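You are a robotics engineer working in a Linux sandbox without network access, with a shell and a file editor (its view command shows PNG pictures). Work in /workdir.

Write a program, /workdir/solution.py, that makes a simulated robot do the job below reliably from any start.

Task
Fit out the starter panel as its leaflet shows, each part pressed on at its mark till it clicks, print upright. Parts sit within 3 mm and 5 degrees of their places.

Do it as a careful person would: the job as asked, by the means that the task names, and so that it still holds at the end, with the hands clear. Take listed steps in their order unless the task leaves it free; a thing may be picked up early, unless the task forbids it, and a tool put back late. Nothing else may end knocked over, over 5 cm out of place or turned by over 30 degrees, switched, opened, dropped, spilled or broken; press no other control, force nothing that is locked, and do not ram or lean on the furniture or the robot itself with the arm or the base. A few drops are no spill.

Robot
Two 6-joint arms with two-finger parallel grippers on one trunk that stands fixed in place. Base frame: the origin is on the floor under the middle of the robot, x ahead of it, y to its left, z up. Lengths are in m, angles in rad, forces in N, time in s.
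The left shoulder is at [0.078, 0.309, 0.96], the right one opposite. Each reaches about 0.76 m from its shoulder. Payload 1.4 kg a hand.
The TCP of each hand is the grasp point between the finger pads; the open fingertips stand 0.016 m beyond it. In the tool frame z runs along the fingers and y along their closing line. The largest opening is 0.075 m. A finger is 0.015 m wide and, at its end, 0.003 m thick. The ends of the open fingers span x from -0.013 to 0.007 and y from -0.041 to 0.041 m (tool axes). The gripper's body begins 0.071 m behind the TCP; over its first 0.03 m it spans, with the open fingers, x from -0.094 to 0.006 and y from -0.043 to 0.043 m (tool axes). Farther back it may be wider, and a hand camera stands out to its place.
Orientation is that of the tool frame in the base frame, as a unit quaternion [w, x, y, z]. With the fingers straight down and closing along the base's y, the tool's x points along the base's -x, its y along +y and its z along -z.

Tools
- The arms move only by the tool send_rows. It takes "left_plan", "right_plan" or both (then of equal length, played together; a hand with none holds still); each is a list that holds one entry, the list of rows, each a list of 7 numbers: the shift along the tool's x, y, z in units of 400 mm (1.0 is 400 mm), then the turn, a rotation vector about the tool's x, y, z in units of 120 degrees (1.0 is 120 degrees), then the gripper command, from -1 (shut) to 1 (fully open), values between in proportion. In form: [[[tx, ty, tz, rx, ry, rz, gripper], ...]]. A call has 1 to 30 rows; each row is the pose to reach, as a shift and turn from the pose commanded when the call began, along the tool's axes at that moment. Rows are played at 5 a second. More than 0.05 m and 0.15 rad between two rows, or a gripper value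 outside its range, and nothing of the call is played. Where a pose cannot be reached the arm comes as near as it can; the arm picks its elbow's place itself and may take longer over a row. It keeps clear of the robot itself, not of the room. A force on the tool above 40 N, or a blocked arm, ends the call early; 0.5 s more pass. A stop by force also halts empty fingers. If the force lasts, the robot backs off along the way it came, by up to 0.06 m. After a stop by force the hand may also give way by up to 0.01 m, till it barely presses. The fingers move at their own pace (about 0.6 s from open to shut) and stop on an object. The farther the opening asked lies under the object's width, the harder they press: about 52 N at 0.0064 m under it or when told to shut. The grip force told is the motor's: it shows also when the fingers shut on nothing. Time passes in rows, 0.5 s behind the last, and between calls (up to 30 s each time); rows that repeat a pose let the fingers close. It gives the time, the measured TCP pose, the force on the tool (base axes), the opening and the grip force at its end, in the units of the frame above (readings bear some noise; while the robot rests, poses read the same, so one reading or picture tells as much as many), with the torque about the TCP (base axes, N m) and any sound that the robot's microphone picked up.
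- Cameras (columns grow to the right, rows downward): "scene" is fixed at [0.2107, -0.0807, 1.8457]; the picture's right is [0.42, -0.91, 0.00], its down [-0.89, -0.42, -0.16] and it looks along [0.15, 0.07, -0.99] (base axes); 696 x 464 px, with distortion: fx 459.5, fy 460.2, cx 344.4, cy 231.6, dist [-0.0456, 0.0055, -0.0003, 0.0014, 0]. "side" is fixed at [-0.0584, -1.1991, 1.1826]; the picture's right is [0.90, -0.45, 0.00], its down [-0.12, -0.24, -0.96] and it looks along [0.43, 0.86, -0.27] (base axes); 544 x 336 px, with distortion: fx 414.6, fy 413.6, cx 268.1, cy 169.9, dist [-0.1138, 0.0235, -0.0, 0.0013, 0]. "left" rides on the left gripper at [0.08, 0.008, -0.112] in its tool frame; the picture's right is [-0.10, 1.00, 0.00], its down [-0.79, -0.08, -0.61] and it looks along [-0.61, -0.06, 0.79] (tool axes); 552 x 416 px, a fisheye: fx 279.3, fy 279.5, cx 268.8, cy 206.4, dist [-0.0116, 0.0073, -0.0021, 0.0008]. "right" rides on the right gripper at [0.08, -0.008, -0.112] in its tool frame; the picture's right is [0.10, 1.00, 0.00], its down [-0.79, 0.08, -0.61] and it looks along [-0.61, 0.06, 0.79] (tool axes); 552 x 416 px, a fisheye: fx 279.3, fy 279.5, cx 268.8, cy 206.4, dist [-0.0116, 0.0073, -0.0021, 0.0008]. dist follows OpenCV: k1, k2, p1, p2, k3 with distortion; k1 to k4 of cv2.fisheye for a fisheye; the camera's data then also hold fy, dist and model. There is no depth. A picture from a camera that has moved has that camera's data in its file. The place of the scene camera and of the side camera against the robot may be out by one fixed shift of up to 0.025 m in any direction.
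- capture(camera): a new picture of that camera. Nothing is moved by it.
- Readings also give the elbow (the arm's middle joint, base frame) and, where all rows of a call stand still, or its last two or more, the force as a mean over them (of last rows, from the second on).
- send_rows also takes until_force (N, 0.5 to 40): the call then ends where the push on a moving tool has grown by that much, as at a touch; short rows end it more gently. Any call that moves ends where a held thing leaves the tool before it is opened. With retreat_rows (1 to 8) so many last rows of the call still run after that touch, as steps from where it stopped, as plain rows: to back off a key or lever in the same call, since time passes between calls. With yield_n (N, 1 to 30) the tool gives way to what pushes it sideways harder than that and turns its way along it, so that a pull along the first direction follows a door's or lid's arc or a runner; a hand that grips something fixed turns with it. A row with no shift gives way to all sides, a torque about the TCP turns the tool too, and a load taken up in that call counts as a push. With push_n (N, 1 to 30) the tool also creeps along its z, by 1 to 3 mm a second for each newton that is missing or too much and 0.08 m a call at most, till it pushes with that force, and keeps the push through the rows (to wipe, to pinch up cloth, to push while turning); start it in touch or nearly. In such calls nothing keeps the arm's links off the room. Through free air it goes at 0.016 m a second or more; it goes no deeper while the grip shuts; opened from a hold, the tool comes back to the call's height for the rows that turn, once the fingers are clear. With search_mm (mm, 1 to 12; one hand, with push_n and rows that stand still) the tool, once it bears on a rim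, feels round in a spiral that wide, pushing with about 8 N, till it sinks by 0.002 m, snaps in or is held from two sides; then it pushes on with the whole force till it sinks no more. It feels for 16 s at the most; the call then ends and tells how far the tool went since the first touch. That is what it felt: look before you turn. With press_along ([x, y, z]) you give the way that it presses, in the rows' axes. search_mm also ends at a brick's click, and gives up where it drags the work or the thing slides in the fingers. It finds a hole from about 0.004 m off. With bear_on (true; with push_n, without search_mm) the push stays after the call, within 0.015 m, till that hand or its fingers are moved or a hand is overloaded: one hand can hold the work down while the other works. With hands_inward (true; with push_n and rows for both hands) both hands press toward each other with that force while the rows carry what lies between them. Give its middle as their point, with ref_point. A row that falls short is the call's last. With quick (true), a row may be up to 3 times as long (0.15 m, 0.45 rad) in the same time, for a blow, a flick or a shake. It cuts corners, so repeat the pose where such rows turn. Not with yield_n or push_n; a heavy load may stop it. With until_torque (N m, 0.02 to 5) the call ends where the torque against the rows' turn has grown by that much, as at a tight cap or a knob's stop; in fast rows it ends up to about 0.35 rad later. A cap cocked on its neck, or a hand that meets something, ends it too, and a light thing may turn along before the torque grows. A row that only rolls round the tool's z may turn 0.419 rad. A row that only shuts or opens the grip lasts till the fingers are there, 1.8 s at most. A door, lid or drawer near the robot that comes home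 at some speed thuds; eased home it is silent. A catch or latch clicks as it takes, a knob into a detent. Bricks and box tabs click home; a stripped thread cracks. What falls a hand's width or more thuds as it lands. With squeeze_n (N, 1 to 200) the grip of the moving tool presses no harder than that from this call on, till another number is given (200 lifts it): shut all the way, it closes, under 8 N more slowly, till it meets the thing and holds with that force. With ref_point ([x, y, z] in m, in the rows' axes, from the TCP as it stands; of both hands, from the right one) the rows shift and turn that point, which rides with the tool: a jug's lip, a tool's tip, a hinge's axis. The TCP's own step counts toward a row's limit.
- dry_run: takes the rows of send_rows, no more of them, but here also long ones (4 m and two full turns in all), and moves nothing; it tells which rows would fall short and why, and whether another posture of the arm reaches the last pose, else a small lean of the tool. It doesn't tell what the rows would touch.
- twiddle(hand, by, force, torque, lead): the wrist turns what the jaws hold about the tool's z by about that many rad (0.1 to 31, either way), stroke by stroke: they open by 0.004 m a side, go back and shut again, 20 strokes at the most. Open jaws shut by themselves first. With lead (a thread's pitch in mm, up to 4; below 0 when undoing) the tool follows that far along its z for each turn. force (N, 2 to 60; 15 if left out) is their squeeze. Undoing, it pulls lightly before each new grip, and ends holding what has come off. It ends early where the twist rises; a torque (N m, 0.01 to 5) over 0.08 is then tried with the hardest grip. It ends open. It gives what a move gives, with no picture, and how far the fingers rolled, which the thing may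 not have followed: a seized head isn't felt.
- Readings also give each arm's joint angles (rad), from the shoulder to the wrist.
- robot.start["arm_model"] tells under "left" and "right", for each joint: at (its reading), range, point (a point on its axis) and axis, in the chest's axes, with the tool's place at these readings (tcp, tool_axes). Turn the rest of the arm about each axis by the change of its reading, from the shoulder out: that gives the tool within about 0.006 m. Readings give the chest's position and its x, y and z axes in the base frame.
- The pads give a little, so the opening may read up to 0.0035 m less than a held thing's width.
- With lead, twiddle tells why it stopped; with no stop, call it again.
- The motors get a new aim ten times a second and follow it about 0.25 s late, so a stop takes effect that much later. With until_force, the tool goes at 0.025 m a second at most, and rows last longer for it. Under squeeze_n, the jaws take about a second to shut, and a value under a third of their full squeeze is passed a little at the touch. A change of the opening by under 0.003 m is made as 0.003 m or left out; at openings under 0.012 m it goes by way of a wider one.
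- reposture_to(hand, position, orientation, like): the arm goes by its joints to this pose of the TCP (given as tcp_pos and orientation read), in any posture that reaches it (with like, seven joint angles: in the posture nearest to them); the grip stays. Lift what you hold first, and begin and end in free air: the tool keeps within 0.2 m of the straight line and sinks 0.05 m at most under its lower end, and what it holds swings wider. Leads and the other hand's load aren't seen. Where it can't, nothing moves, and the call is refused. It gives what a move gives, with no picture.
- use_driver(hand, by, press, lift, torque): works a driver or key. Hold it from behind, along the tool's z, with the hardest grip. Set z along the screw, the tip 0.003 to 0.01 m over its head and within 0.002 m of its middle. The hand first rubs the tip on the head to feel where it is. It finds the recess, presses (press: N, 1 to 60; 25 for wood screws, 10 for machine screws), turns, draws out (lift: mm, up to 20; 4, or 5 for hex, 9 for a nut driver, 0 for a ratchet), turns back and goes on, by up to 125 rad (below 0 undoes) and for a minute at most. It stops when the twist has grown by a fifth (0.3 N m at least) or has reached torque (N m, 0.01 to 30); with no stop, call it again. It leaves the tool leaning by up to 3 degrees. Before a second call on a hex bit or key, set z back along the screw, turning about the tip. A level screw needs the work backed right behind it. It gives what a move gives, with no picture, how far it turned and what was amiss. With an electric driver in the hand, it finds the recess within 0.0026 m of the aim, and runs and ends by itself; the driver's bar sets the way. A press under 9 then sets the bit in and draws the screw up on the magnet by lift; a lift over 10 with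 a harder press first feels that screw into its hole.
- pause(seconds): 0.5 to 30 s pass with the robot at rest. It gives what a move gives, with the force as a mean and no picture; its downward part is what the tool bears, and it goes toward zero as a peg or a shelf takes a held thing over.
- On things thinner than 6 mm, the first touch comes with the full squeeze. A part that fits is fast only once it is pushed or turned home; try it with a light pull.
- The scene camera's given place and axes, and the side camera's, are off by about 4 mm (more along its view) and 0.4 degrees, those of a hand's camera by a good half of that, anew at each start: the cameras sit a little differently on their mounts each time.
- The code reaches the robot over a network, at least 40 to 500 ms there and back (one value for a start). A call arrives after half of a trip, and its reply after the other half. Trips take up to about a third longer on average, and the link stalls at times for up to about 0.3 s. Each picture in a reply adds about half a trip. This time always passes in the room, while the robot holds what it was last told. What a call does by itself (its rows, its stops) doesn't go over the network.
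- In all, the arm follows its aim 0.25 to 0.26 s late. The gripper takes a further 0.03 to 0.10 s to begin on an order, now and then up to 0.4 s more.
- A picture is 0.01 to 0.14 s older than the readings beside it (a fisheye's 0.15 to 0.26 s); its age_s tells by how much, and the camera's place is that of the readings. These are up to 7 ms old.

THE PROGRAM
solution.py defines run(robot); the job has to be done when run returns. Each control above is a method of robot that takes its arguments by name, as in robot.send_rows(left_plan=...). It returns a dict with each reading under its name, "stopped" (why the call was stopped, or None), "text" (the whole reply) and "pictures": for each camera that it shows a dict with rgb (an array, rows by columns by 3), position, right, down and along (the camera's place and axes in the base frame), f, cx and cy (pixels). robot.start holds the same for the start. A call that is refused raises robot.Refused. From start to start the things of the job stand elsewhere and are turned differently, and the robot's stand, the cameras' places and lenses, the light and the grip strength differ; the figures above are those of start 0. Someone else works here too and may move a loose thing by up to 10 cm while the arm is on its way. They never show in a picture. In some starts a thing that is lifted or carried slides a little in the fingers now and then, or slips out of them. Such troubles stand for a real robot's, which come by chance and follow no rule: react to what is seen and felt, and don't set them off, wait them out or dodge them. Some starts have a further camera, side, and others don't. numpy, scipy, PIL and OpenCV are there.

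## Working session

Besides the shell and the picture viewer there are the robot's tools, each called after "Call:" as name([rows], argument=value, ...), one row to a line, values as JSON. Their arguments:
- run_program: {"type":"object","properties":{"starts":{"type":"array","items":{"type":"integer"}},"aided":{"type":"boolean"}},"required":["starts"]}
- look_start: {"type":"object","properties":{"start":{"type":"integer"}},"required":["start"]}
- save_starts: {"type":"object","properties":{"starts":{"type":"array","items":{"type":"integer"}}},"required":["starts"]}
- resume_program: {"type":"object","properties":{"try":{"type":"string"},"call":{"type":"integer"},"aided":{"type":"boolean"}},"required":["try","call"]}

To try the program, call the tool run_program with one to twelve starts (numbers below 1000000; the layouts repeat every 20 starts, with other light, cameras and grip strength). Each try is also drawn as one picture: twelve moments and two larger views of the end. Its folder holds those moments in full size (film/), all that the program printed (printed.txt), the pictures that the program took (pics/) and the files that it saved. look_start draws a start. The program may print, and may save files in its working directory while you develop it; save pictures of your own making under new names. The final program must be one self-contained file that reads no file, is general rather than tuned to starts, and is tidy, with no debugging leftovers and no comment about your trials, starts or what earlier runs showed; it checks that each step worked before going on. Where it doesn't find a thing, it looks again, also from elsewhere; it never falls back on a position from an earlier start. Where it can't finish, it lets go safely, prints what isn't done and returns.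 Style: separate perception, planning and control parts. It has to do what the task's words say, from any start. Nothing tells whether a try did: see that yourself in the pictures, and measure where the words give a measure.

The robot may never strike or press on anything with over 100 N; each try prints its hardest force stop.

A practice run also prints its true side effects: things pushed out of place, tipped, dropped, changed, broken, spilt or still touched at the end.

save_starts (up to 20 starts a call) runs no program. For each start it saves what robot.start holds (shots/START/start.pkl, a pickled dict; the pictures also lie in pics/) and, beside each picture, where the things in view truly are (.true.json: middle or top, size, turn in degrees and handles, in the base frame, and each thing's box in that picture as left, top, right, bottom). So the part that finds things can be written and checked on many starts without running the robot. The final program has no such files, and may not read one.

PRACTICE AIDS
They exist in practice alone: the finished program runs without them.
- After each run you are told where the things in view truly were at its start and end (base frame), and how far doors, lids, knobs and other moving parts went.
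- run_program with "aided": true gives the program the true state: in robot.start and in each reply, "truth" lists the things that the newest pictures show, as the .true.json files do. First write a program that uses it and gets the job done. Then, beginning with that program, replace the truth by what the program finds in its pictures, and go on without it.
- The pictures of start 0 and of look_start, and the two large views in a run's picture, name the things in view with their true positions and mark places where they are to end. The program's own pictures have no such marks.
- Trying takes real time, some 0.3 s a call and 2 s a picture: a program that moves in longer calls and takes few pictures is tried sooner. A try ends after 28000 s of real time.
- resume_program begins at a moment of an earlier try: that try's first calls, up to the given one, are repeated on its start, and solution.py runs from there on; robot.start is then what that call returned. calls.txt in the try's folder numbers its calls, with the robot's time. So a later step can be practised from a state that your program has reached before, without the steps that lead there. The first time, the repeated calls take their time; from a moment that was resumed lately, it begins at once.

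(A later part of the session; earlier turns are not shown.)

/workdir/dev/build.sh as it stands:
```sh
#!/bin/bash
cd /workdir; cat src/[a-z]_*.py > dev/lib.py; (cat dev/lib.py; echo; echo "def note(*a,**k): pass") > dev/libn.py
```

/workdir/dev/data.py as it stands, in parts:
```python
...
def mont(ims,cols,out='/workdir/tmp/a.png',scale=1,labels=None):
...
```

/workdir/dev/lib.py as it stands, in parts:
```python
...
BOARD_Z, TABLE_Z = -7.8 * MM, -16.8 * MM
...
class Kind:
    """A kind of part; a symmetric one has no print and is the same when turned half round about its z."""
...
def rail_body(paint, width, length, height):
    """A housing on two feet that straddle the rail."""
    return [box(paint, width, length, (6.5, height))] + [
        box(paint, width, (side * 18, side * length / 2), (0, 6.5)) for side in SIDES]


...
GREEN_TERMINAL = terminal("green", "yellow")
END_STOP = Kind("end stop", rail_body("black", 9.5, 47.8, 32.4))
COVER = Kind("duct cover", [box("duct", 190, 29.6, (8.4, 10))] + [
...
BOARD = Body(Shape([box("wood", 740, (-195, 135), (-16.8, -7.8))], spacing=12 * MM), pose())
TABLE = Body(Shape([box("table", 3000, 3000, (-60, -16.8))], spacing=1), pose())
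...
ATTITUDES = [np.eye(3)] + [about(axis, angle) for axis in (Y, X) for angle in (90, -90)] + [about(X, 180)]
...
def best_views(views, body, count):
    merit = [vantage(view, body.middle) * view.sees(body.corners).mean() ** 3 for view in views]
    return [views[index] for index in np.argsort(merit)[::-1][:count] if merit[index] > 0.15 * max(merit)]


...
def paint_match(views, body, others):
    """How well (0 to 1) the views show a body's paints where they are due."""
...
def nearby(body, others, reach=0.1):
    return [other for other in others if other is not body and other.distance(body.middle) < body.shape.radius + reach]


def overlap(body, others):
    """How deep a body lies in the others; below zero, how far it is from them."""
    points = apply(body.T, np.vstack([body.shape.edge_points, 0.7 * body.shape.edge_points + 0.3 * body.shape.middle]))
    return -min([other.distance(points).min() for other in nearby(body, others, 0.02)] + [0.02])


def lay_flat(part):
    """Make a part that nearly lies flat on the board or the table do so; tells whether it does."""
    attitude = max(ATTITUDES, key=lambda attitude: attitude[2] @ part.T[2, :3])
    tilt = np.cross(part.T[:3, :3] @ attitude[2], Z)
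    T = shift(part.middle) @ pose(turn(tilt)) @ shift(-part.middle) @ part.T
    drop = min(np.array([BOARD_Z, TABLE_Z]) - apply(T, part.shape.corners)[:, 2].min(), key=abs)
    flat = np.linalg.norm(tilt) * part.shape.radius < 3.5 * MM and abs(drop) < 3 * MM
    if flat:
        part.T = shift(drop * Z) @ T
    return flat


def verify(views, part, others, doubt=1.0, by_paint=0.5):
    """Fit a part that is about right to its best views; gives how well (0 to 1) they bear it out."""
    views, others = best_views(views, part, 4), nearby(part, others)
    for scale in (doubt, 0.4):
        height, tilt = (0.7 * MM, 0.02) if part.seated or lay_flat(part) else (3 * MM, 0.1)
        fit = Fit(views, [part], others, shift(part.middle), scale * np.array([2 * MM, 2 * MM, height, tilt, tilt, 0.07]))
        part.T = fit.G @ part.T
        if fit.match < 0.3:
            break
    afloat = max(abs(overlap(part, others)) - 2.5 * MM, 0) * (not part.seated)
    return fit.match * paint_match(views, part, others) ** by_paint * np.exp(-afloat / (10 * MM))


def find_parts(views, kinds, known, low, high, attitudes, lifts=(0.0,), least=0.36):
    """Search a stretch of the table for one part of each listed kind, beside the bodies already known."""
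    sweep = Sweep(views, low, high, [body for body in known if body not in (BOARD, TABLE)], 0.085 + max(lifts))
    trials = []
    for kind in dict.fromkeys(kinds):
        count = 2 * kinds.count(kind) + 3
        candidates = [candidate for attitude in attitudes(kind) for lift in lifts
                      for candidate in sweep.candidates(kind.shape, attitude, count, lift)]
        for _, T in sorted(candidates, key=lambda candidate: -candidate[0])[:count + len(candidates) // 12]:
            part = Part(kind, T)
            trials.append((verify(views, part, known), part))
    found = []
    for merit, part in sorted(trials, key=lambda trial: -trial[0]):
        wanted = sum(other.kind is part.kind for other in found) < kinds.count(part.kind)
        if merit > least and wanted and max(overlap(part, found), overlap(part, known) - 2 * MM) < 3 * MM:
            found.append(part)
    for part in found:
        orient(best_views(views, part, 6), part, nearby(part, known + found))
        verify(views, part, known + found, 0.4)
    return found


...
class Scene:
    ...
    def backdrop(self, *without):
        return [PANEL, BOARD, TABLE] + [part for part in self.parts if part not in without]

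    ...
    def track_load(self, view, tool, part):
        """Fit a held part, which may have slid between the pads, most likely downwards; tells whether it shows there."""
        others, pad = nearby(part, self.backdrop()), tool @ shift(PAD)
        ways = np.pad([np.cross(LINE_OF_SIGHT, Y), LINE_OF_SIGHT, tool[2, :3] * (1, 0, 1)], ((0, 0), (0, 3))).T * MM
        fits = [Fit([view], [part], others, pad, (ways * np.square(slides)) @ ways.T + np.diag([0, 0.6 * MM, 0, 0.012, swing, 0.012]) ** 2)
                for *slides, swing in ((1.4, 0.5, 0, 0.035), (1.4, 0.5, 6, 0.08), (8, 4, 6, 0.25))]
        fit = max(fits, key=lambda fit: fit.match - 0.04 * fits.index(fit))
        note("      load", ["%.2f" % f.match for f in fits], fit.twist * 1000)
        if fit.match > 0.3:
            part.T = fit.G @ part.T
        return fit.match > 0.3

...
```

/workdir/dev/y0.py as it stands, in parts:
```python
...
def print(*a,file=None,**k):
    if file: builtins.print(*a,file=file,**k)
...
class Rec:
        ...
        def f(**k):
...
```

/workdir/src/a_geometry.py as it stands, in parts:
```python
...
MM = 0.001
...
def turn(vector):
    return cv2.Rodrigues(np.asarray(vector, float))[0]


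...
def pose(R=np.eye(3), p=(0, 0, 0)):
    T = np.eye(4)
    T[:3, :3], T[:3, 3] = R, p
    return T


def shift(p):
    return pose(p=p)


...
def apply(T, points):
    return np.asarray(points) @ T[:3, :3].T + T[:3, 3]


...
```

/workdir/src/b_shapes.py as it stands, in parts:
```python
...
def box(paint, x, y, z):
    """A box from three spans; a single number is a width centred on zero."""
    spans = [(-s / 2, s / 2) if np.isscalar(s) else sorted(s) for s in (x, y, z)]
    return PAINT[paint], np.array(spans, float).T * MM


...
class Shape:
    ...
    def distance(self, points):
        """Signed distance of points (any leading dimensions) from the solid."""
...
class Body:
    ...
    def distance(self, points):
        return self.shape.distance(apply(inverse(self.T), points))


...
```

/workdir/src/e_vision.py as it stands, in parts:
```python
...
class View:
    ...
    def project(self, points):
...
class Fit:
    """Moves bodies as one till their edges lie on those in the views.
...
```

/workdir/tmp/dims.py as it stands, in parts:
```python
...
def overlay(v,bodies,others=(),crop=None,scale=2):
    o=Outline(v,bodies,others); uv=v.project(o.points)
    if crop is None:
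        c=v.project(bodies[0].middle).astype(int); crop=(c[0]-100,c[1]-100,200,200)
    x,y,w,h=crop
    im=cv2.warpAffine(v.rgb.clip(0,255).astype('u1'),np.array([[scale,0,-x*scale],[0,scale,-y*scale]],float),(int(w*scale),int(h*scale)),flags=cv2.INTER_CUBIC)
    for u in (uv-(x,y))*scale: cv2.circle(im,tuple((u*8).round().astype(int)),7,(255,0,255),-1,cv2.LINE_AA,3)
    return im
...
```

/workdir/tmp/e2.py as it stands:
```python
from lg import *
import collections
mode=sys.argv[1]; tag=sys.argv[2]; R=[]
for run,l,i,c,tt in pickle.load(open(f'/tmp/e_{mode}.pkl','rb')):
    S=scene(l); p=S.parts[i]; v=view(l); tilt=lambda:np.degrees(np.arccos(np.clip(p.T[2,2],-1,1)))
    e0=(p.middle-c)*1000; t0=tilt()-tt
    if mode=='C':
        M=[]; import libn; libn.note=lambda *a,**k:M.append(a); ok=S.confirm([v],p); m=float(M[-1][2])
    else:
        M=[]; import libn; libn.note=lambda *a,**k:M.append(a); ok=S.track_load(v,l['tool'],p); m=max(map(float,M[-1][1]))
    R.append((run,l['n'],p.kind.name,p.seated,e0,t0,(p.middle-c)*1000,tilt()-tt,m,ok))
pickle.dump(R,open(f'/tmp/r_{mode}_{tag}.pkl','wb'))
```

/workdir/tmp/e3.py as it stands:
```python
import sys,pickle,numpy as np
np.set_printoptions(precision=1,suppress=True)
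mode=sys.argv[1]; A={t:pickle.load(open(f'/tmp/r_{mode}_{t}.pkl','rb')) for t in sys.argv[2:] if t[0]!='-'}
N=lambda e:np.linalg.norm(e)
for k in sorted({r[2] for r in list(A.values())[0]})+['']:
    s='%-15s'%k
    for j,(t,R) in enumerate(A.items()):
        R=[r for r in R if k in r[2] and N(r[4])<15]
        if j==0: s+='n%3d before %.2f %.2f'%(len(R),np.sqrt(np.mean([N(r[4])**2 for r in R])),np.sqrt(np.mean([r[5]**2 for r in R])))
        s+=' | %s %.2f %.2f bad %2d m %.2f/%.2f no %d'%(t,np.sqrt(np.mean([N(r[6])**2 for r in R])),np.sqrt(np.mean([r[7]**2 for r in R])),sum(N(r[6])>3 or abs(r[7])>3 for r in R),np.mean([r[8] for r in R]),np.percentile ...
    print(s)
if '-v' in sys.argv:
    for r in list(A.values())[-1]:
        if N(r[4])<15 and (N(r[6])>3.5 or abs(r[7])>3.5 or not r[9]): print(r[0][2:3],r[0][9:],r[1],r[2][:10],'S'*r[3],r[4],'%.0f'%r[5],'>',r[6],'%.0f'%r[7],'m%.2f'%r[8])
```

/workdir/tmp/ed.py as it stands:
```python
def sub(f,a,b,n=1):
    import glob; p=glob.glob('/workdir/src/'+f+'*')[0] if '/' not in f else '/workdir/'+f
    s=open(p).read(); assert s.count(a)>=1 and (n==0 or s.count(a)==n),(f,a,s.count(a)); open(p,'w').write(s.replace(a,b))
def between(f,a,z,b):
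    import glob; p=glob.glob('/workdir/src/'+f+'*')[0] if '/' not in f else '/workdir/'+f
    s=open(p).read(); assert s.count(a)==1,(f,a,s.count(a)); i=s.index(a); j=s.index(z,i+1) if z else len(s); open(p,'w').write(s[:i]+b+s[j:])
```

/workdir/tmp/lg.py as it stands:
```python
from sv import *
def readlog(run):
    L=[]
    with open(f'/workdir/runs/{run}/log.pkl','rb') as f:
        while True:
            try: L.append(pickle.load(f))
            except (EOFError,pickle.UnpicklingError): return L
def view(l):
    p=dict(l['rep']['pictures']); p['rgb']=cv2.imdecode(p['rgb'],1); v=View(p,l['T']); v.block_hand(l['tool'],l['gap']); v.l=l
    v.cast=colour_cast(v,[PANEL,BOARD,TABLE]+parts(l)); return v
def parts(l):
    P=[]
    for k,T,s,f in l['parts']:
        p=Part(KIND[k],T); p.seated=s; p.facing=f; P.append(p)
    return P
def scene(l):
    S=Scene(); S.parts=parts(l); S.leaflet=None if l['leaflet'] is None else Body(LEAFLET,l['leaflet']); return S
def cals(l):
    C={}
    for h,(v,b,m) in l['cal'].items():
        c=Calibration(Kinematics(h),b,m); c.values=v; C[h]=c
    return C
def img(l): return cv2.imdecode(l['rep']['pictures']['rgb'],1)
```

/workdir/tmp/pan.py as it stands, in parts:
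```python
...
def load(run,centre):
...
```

```bash
cd /workdir/tmp; cat > e4.py <<'E'
from lg import *
ims=[];lab=[]
mode=sys.argv[1]; want=sys.argv[2:]
for run,l,i,c,tt in pickle.load(open(f'/tmp/e_{mode}.pkl','rb')):
    if f"{run[9:]}-{l['n']}" not in want: continue
    S=scene(l); p=S.parts[i]; v=view(l); others=S.backdrop(p)
    if mode=='C':
        q=copy.copy(p); m=verify([v],q,others,1,.15); f=Fit([v],[q],nearby(q,others),shift(q.middle),np.full(6,1e-4)); print(l['n'],'%.2f match %.2f paint %.2f overlap %.1f'%(m,f.match,paint_match([v],q,others),overlap(q,others)*1000),(q.middle-c)*1000)
    else: q=p; S.track_load(v,l['tool'],q)
    u=v.project(q.middle).astype(int); crop=(u[0]-48,u[1]-48,96,96)
    ims+=[overlay(v,[q],others,crop,4),cv2.resize(img(l)[crop[1]:crop[1]+96,crop[0]:crop[0]+96],None,fx=4,fy=4,interpolation=cv2.INTER_CUBIC)]; lab+=[l['n']]*2
mont(ims,4,labels=lab)
E
python e4.py C 45-1181 45-1214 44-1336 44-1362 45-331 45-1122
```

```text
1336 0.38 match 0.73 paint 0.26 overlap -6.2 [1.82 0.32 0.58]
1362 0.26 match 0.95 paint 0.28 overlap -13.4 [2.13 0.18 8.27]
331 0.53 match 0.60 paint 0.54 overlap 0.1 [ 0.98 -0.21  0.16]
1122 0.75 match 0.85 paint 0.42 overlap 0.0 [-0.24  1.94  0.39]
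1181 0.37 match 0.68 paint 0.20 overlap -6.2 [ 0.04 -1.05  0.49]
1214 0.27 match 0.50 paint 0.20 overlap -6.2 [1.   0.53 0.51]
```

View /workdir/tmp/a.png

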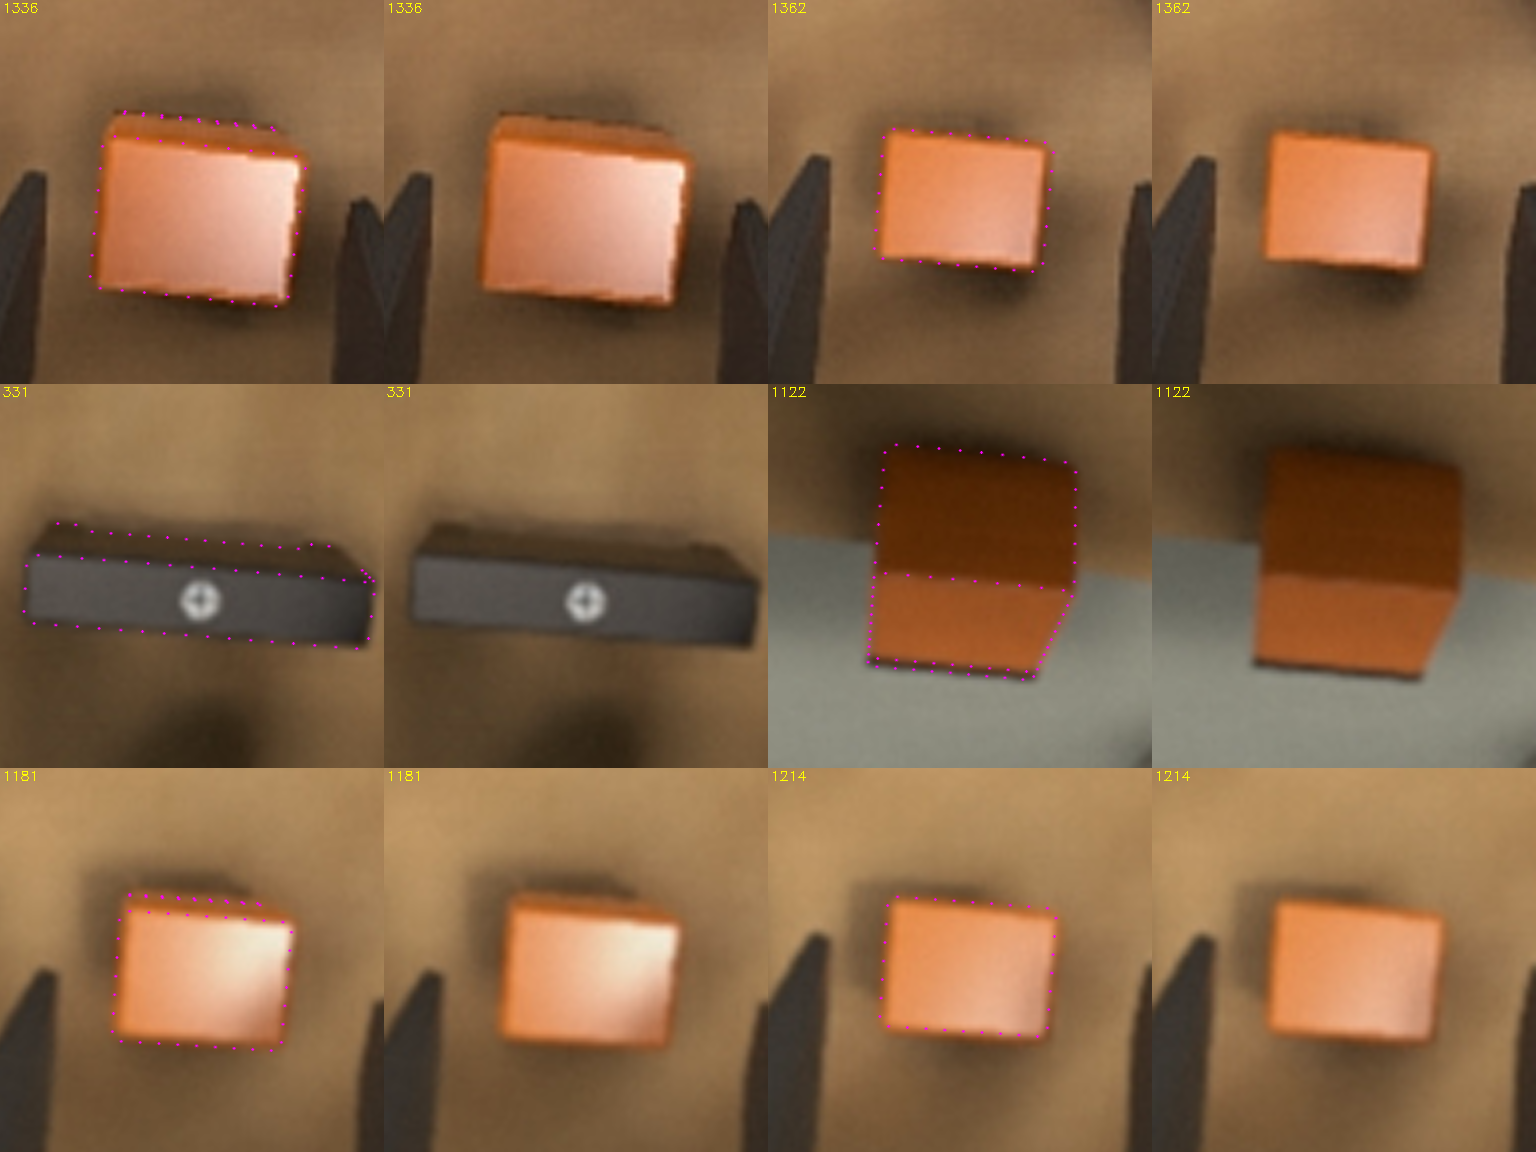

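```bash
cd /workdir/tmp; sed -n 29,66p ../src/b_shapes.py; cat > x.py <<'E'
from ed import *
between('g_finding','def overlap(body, others):','def find_parts(','''def overlap(body, others):
    """How deep a body lies in the others; below zero, how far it is from them."""
    shape = body.shape
    points = apply(body.T, np.vstack([shape.edge_points, 0.7 * shape.edge_points + 0.3 * shape.middle, shape.lo, shape.hi]))
    return -min([other.distance(points).min() for other in nearby(body, others, 0.02)] + [0.02])


def lay_flat(part, others):
    """Make a part lie flat on the board or the table if it nearly does, or if nothing could prop it up; tells whether it does."""
    attitude = max(ATTITUDES, key=lambda attitude: attitude[2] @ part.T[2, :3])
    tilt = np.cross(part.T[:3, :3] @ attitude[2], Z)
    T = shift(part.middle) @ pose(turn(tilt)) @ shift(-part.middle) @ part.T
    corners = apply(T, part.shape.corners)
    on_board = BOARD.distance(corners * (1, 1, 0) + BOARD_Z * Z) < 0.1 * MM
    alone = on_board.all() and overlap(part, [other for other in others if other not in (BOARD, TABLE)]) < -4 * MM
    drop = min(np.array([BOARD_Z, TABLE_Z][:2 - alone]) - corners[:, 2].min(), key=abs)
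    flat = alone or np.linalg.norm(tilt) * part.shape.radius < 3.5 * MM and abs(drop) < 3 * MM
    if flat:
        part.T = shift(drop * Z) @ T
    return flat


''')
between('g_finding','def verify(','    afloat =','''def verify(views, part, others, doubt=1.0, by_paint=0.5):
    """Fit a part that is about right to its best views; gives how well (0 to 1) they bear it out."""
    views, others = best_views(views, part, 4), nearby(part, others)
    for scale in (doubt, 0.4):
        if part.seated or lay_flat(part, others):
            height, tilt = min(scale, 1) * np.array([0.7 * MM, 0.02])
        else:
            height, tilt = scale * np.array([3 * MM, 0.1])
        fit = Fit(views, [part], others, shift(part.middle), [2 * MM * scale, 2 * MM * scale, height, tilt, tilt, 0.07 * scale])
        part.T = fit.G @ part.T
        if fit.match < 0.3:
            break
''')
sub('c_','END_STOP = Kind("end stop", rail_body("black", 9.5, 47.8, 32.4))','END_STOP = Kind("end stop", rail_body("black", 9.5, 47.8, 32.4), [box("light", 4.6, 4.6, (32, 32.4))])')
sub('g_scene','''((1.4, 0.5, 0, 0.035), (1.4, 0.5, 6, 0.08), (8, 4, 6, 0.25))]
        fit = max(fits, key=lambda fit: fit.match - 0.04 * fits.index(fit))''','''((1.2, 0.5, 0, 0.012), (1.2, 0.5, 6, 0.012), (8, 4, 6, 0.25))]
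        fit = fits[np.argmax([fit.match - handicap for fit, handicap in zip(fits, (0, 0.05, 0.2))])]''')
E
python x.py; grep -n "lay_flat" ../src/*; bash ../dev/build.sh; (python e2.py C n1 & python e2.py H n1; wait); python e3.py C old n1;  python e3.py H old n1 -v
```

```text
class Shape:
    """Solid boxes, flush patches of other paint on them, and thin printed lines."""

    def __init__(self, solids, patches=(), lines=(), spacing=3 * MM):
        boxes = list(solids) + list(patches)
        self.solids = len(solids)
        self.paint = np.array([b[0] for b in boxes])
        proud = 2e-7 * np.arange(len(boxes))[:, None]
        self.lo = np.array([b[1][0] for b in boxes]) - proud
        self.hi = np.array([b[1][1] for b in boxes]) + proud
        self.low, self.high = self.lo.min(0), self.hi.max(0)
        self.middle, self.size = (self.low + self.high) / 2, self.high - self.low
        self.radius = np.linalg.norm(self.size) / 2
        self.corners = np.vstack([np.where(CORNER_SIGNS, hi, lo)
                                  for lo, hi in zip(self.lo[:self.solids], self.hi[:self.solids])])
        self._sample_edges(lines, spacing)

    def paint_at(self, points):
        """The paint at each point, -1 in the air."""
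        found = np.full(len(points), -1)
        for paint, lo, hi in zip(self.paint, self.lo, self.hi):
            found[((points > lo) & (points < hi)).all(1)] = paint
        return found

    def _sample_edges(self, lines, spacing):
        points, axes = [], []
        for (lo, hi), axis in itertools.product(zip(self.lo, self.hi), range(3)):
            count = int(round((hi[axis] - lo[axis]) / spacing))
            for signs in CORNER_SIGNS[CORNER_SIGNS[:, axis] == 0]:
                along = np.tile(np.where(signs, hi, lo), (count, 1))
                along[:, axis] += (np.arange(count) + 0.5) / max(count, 1) * (hi[axis] - lo[axis])
                points.append(along)
                axes += [axis] * count
        points, axes = np.vstack(points), np.array(axes)
        u, v = (0.1 * MM * np.eye(3)[(axes + k) % 3] for k in (1, 2))
        a, b, c, d = (self.paint_at(points + offset) for offset in (u + v, u - v, -u - v, v - u))
        exposed = np.min([a, b, c, d], 0) < 0
        seam = ((a == b) & (c == d)) | ((a == d) & (b == c))
../src/g_finding.py:202:def lay_flat(part, others):
blue terminal  n 65 before 2.08 1.04 | old 2.05 1.41 bad 12 m 0.83/0.77 no 0 | n1 2.05 1.41 bad 12 m 0.83/0.77 no 0
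contact block  n 20 before 1.65 0.54 | old 1.44 0.66 bad  1 m 0.87/0.83 no 0 | n1 1.44 0.66 bad  1 m 0.87/0.83 no 0
contactor      n 36 before 0.93 0.46 | old 0.84 0.44 bad  0 m 0.84/0.81 no 0 | n1 0.84 0.44 bad  0 m 0.84/0.81 no 0
end stop       n 63 before 2.00 2.37 | old 2.15 2.83 bad  9 m 0.90/0.79 no 0 | n1 2.15 2.83 bad  9 m 0.90/0.79 no 0
green terminal n 73 before 1.99 0.89 | old 1.91 0.93 bad  9 m 0.86/0.76 no 0 | n1 1.91 0.93 bad  9 m 0.86/0.76 no 0
grey terminal  n166 before 1.65 0.89 | old 1.39 3.75 bad  9 m 0.78/0.68 no 4 | n1 1.39 3.75 bad  9 m 0.78/0.68 no 4
narrow breaker n 75 before 1.33 0.47 | old 1.28 0.49 bad  2 m 0.76/0.68 no 0 | n1 1.28 0.49 bad  2 m 0.76/0.68 no 0
orange relay   n 32 before 2.73 5.02 | old 3.07 5.66 bad 16 m 0.88/0.77 no 0 | n1 3.07 5.66 bad 16 m 0.88/0.77 no 0
overload relay n 43 before 1.09 0.47 | old 0.91 0.47 bad  0 m 0.78/0.72 no 0 | n1 0.91 0.47 bad  0 m 0.78/0.72 no 0
relay socket   n 72 before 1.50 1.04 | old 1.57 1.06 bad  4 m 0.82/0.39 no 4 | n1 1.57 1.06 bad  4 m 0.82/0.39 no 4
timer          n 65 before 1.96 0.93 | old 1.28 0.61 bad  2 m 0.77/0.66 no 0 | n1 1.28 0.61 bad  2 m 0.77/0.66 no 0
wide breaker   n 35 before 2.30 2.70 | old 2.39 2.25 bad  3 m 0.78/0.71 no 1 | n1 2.39 2.25 bad  3 m 0.78/0.71 no 1
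               n745 before 1.79 1.57 | old 1.70 2.42 bad 67 m 0.81/0.69 no 9 | n1 1.70 2.42 bad 67 m 0.81/0.69 no 9
4 41 544 grey termi  [ 3.4 -0.4 -0.2] -0 > [ 3.6 -0.6  0.7] 0 m0.90
4 42 965 end stop  [-0.5 -0.  -0.3] -9 > [-0.3 -0.1 -0.3] -9 m0.68
4 44 376 end stop  [-4.2  1.3  0.3] 0 > [-4.4  1.4  1.1] 1 m0.87
4 44 759 green term  [-4.3  1.4  0.6] -0 > [-4.3  1.2  0.9] 0 m0.85
4 44 856 green term  [ 0.7  0.3 -0.4] 0 > [ 2.   0.5 -0.2] 4 m0.81
4 44 967 green term  [1.8 0.7 0. ] 1 > [0.4 0.3 0.1] 4 m0.88
4 44 1353 orange rel  [ 1.5 -0.3  3.2] 0 > [ 1.7 -0.2  3.3] 0 m0.93
4 45 335 end stop  [ 4.7 -0.6 -1.7] 9 > [ 8.2 -0.7 -4.7] 19 m0.97
4 45 1131 orange rel  [ 0.6 -0.2 -2.4] 0 > [-1.5 -0.1 -2.1] 5 m0.94
4 45 1161 orange rel  [-0.6 -0.1 -0.6] -2 > [ 2.9 -0.1 -4.1] 6 m0.90
4 45 1170 orange rel  [-3.3  0.4 -4.4] 1 > [-2.8  0.4 -4.5] 0 m0.91
4 45 1191 orange rel  [ 0.2 -0.4 -0.3] -1 > [ 3.6 -0.3 -3.2] 6 m0.95
4 45 1203 orange rel  [1.3 1.1 5.2] -3 > [1.3 1.2 5.1] -4 m0.98
4 47 222 timer  [-2.7 -0.2  1.2] 1 > [-3.3 -0.   1.2] 0 m0.92
4 47 991 end stop  [ 1.4 -0.1 -0.7] -7 > [0.5 0.1 0.8] -7 m0.65
4 47 1135 orange rel  [ 1.2 -0.4  1.1] 0 > [ 2.3  0.2 -0.4] -12 m0.85
4 47 1138 orange rel  [-3.1  0.4  2.2] -12 > [-3.4  0.3  2.2] -12 m0.89
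4 47 1156 orange rel  [-1.8  0.5  1.2] -10 > [-2.1  0.5  1.2] -10 m0.89
4 47 1179 orange rel  [-3.1  0.6  2.1] -12 > [-3.3  0.6  2.1] -11 m0.89
4 47 1207 orange rel  [-3.7  1.   2.6] -11 > [-3.8  1.   2.6] -11 m0.89
4 47 1232 orange rel  [-3.5  0.4  2.2] -12 > [-3.7  0.5  2.2] -12 m0.89
4 47 1253 orange rel  [-3.2 -0.3  2. ] -11 > [-3.3 -0.2  1.9] -11 m0.93
3 20 102 wide break  [-1.5 -1.3  9. ] 13 > [-1.5 -1.3  9. ] 13 m0.18
3 20 105 wide break  [ 3.2  4.7 -0.6] 9 > [ 4.3  4.8 -3.4] 1 m0.77
3 20 108 wide break  [3.  0.5 1.2] 1 > [3.4 0.7 0.6] -0 m0.80
3 20 902 grey termi  [-0.3  1.6 -0. ] -0 > [-0.2  1.5 -0.4] -4 m0.77
3 20 979 grey termi  [ 0.7 -0.3 -0.2] -1 > [ 3.9 -0.4  0.5] 11 m0.72
3 4 203 narrow bre  [-2.7 -3.2 -3.6] 1 > [-2.4 -3.3 -3.8] 0 m0.69
3 4 379 relay sock  [ 0.2 -0.4  0.2] -1 > [ 2.9  1.  -1.5] 5 m0.81
3 4 397 relay sock  [ 0.2 -1.7 -1.2] 0 > [ 0.2 -1.7 -1.2] 0 m0.00
3 4 427 relay sock  [ 0.4 -1.3 -2. ] 1 > [ 0.4 -1.3 -2. ] 1 m0.00
3 4 458 relay sock  [ 1.1 -1.1 -1.7] 1 > [ 1.1 -1.1 -1.7] 1 m0.00
3 4 494 relay sock  [ 0.8 -0.4 -0.9] -1 > [ 0.8 -0.4 -0.9] -1 m0.00
3 4 520 end stop  [-4.2  1.1  0.3] -0 > [-4.3  1.   1.2] 0 m0.90
3 4 542 end stop  [-1.2  2.4  4.7] -1 > [-1.3  2.3  4.7] -1 m0.91
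3 4 696 grey termi  [ 0.4  0.1 -0.1] -1 > [ 4.3  0.  -0.3] 33 m0.94
3 4 704 grey termi  [ 0.2 -0.3 -0.6] -1 > [ 0.2 -0.3 -0.6] -1 m0.00
3 4 706 grey termi  [ 0.1 -0.3 -0.6] -1 > [ 0.1 -0.3 -0.6] -1 m0.00
3 4 708 grey termi  [ 0.1 -0.3 -1. ] -1 > [ 0.1 -0.3 -1. ] -1 m0.00
3 4 710 grey termi  [ 0.3 -0.2 -1.2] -1 > [ 0.3 -0.2 -1.2] -1 m0.00
3 4 782 grey termi  [0.8 0.1 0.4] 0 > [ 3.8  0.2 -1.2] 30 m0.93
3 4 835 grey termi  [ 0.4 -0.5 -1. ] -0 > [-3.6 -0.7 -5.7] 1 m0.99
3 4 987 blue termi  [-3.3 -0.3  0.6] 1 > [-3.4 -0.3  0.6] 1 m0.77
3 4 1013 blue termi  [-2.3 -0.4  0.8] -2 > [-0.2 -0.2  0.2] 7 m0.82Traceback (most recent call last):
  File "/workdir/tmp/x.py", line 25, in <module>
    between('g_finding','def verify(','    afloat =','''def verify(views, part, others, doubt=1.0, by_paint=0.5):
    ~~~~~~~^^^^^^^^^^^^^^^^^^^^^^^^^^^^^^^^^^^^^^^^^^^^^^^^^^^^^^^^^^^^^^^^^^^^^^^^^^^^^^^^^^^^^^^^^^^^^^^^^^^^^^
        """Fit a part that is about right to its best views; gives how well (0 to 1) they bear it out."""
        ^^^^^^^^^^^^^^^^^^^^^^^^^^^^^^^^^^^^^^^^^^^^^^^^^^^^^^^^^^^^^^^^^^^^^^^^^^^^^^^^^^^^^^^^^^^^^^^^^
    ...<9 lines>...
                break
                ^^^^^
    ''')
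    ^^^^
  File "/workdir/tmp/ed.py", line 6, in between
    s=open(p).read(); assert s.count(a)==1,(f,a,s.count(a)); i=s.index(a); j=s.index(z,i+1) if z else len(s); open(p,'w').write(s[:i]+b+s[j:])
                             ^^^^^^^^^^^^^
AssertionError: ('g_finding', 'def verify(', 0)
Traceback (most recent call last):
  File "/workdir/tmp/e2.py", line 8, in <module>
    M=[]; import libn; libn.note=lambda *a,**k:M.append(a); ok=S.confirm([v],p); m=float(M[-1][2])
                                                               ~~~~~~~~~^^^^^^^
  File "/workdir/dev/libn.py", line 1166, in confirm
    merit = verify(views, trial, self.backdrop(part), doubt, 0.15)
            ^^^^^^
NameError: name 'verify' is not defined
Traceback (most recent call last):
  File "/workdir/tmp/e3.py", line 3, in <module>
    mode=sys.argv[1]; A={t:pickle.load(open(f'/tmp/r_{mode}_{t}.pkl','rb')) for t in sys.argv[2:] if t[0]!='-'}
                                       ~~~~^^^^^^^^^^^^^^^^^^^^^^^^^^^^^^^
FileNotFoundError: [Errno 2] No such file or directory: '/tmp/r_C_n1.pkl'
```

```bash
cd /workdir; ls; ls src old tmp dev; cp src/g_finding.py tmp/g_finding_half.py; cp old/src_014/g_finding.py src/; diff -r src old/src_014 && echo same; wc -l src/*; cat tmp/x.py
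```

```text
__pycache__
dev
old
pics
runs
shots
solution.py
src
start0
tmp
dev:
base0.py
build.sh
data.py
e1.py
e2.py
e3.py
lib.py
libn.py
mk.sh
mont.py
show.py
x0.py
x1.py
x2.py
x3.py
x4.py
y0.py
y1.py

old:
src_010
src_013
src_014

src:
a_geometry.py
b_shapes.py
c_kit.py
d_robot.py
e_vision.py
f_calibration.py
g_finding.py
g_scene.py
h_planning.py
i_regrasp.py
k_arm.py
l_skills.py

tmp:
a.png
b.png
ba_009_start20.pkl
ba_009_start21.pkl
ba_009_start22.pkl
ba_009_start23.pkl
ba_009_start25.pkl
ba_009_start27.pkl
ba_009_start30.pkl
ba_009_start32.pkl
ba_009_start34.pkl
ba_009_start37.pkl
beam.py
cal.py
cov.py
d1.py
d2.py
d3.py
d4.py
d5.py
d6.py
d7.py
d8.py
d9.py
dims.py
dims2.py
dims3.py
e1.py
e2.py
e20.py
e21.py
e22.py
e23.py
e24.py
e3.py
e4.py
ed.py
fin.py
fin2.py
gt.pkl
held.pkl
ins.py
j1.py
j2.py
j3.py
j4.py
j5.py
j6.py
j7.py
j8.py
j9.py
jd.pkl
k1.py
k10.py
k2.py
k3.py
k4.py
k5.py
k6.py
k7.py
k8.py
k9.py
kin.py
lg.py
m0.png
m1.png
m2.png
m3.png
o1.txt
o2.txt
p0.py
p1.py
p2.py
p3.py
p4.py
p5.py
p6.py
p7.py
pa.txt
pan.py
pan3.py
pan4.py
pb.txt
plot.py
q1.py
q10.py
q11.py
q12.py
q13.py
q14.py
q15.py
q16.py
q2.py
q3.py
q4.py
q5.py
q6.py
q7.py
q8.py
q9.py
r1.py
ramp.py
rest.pkl
sb.py
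sh.py
stiff.py
sv.py
t_panel.py
top.txt
tr.py
truth.py
v1.py
v2.py
v3.py
w_20.pkl
w_21.pkl
w_22.pkl
w_23.pkl
w_25.pkl
w_27.pkl
w_30.pkl
w_32.pkl
w_34.pkl
w_37.pkl
x.py
same
    66 src/a_geometry.py
   132 src/b_shapes.py
   140 src/c_kit.py
   139 src/d_robot.py
   221 src/e_vision.py
   155 src/f_calibration.py
   265 src/g_finding.py
   102 src/g_scene.py
   207 src/h_planning.py
   245 src/i_regrasp.py
   196 src/k_arm.py
   374 src/l_skills.py
  2242 total
from ed import *
between('g_finding','def overlap(body, others):','def find_parts(','''def overlap(body, others):
    """How deep a body lies in the others; below zero, how far it is from them."""
    shape = body.shape
    points = apply(body.T, np.vstack([shape.edge_points, 0.7 * shape.edge_points + 0.3 * shape.middle, shape.lo, shape.hi]))
    return -min([other.distance(points).min() for other in nearby(body, others, 0.02)] + [0.02])


def lay_flat(part, others):
    """Make a part lie flat on the board or the table if it nearly does, or if nothing could prop it up; tells whether it does."""
    attitude = max(ATTITUDES, key=lambda attitude: attitude[2] @ part.T[2, :3])
    tilt = np.cross(part.T[:3, :3] @ attitude[2], Z)
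    T = shift(part.middle) @ pose(turn(tilt)) @ shift(-part.middle) @ part.T
    corners = apply(T, part.shape.corners)
    on_board = BOARD.distance(corners * (1, 1, 0) + BOARD_Z * Z) < 0.1 * MM
    alone = on_board.all() and overlap(part, [other for other in others if other not in (BOARD, TABLE)]) < -4 * MM
    drop = min(np.array([BOARD_Z, TABLE_Z][:2 - alone]) - corners[:, 2].min(), key=abs)
    flat = alone or np.linalg.norm(tilt) * part.shape.radius < 3.5 * MM and abs(drop) < 3 * MM
    if flat:
        part.T = shift(drop * Z) @ T
    return flat


''')
between('g_finding','def verify(','    afloat =','''def verify(views, part, others, doubt=1.0, by_paint=0.5):
    """Fit a part that is about right to its best views; gives how well (0 to 1) they bear it out."""
    views, others = best_views(views, part, 4), nearby(part, others)
    for scale in (doubt, 0.4):
        if part.seated or lay_flat(part, others):
            height, tilt = min(scale, 1) * np.array([0.7 * MM, 0.02])
        else:
            height, tilt = scale * np.array([3 * MM, 0.1])
        fit = Fit(views, [part], others, shift(part.middle), [2 * MM * scale, 2 * MM * scale, height, tilt, tilt, 0.07 * scale])
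        part.T = fit.G @ part.T
        if fit.match < 0.3:
            break
''')
sub('c_','END_STOP = Kind("end stop", rail_body("black", 9.5, 47.8, 32.4))','END_STOP = Kind("end stop", rail_body("black", 9.5, 47.8, 32.4), [box("light", 4.6, 4.6, (32, 32.4))])')
sub('g_scene','''((1.4, 0.5, 0, 0.035), (1.4, 0.5, 6, 0.08), (8, 4, 6, 0.25))]
        fit = max(fits, key=lambda fit: fit.match - 0.04 * fits.index(fit))''','''((1.2, 0.5, 0, 0.012), (1.2, 0.5, 6, 0.012), (8, 4, 6, 0.25))]
        fit = fits[np.argmax([fit.match - handicap for fit, handicap in zip(fits, (0, 0.05, 0.2))])]''')
```

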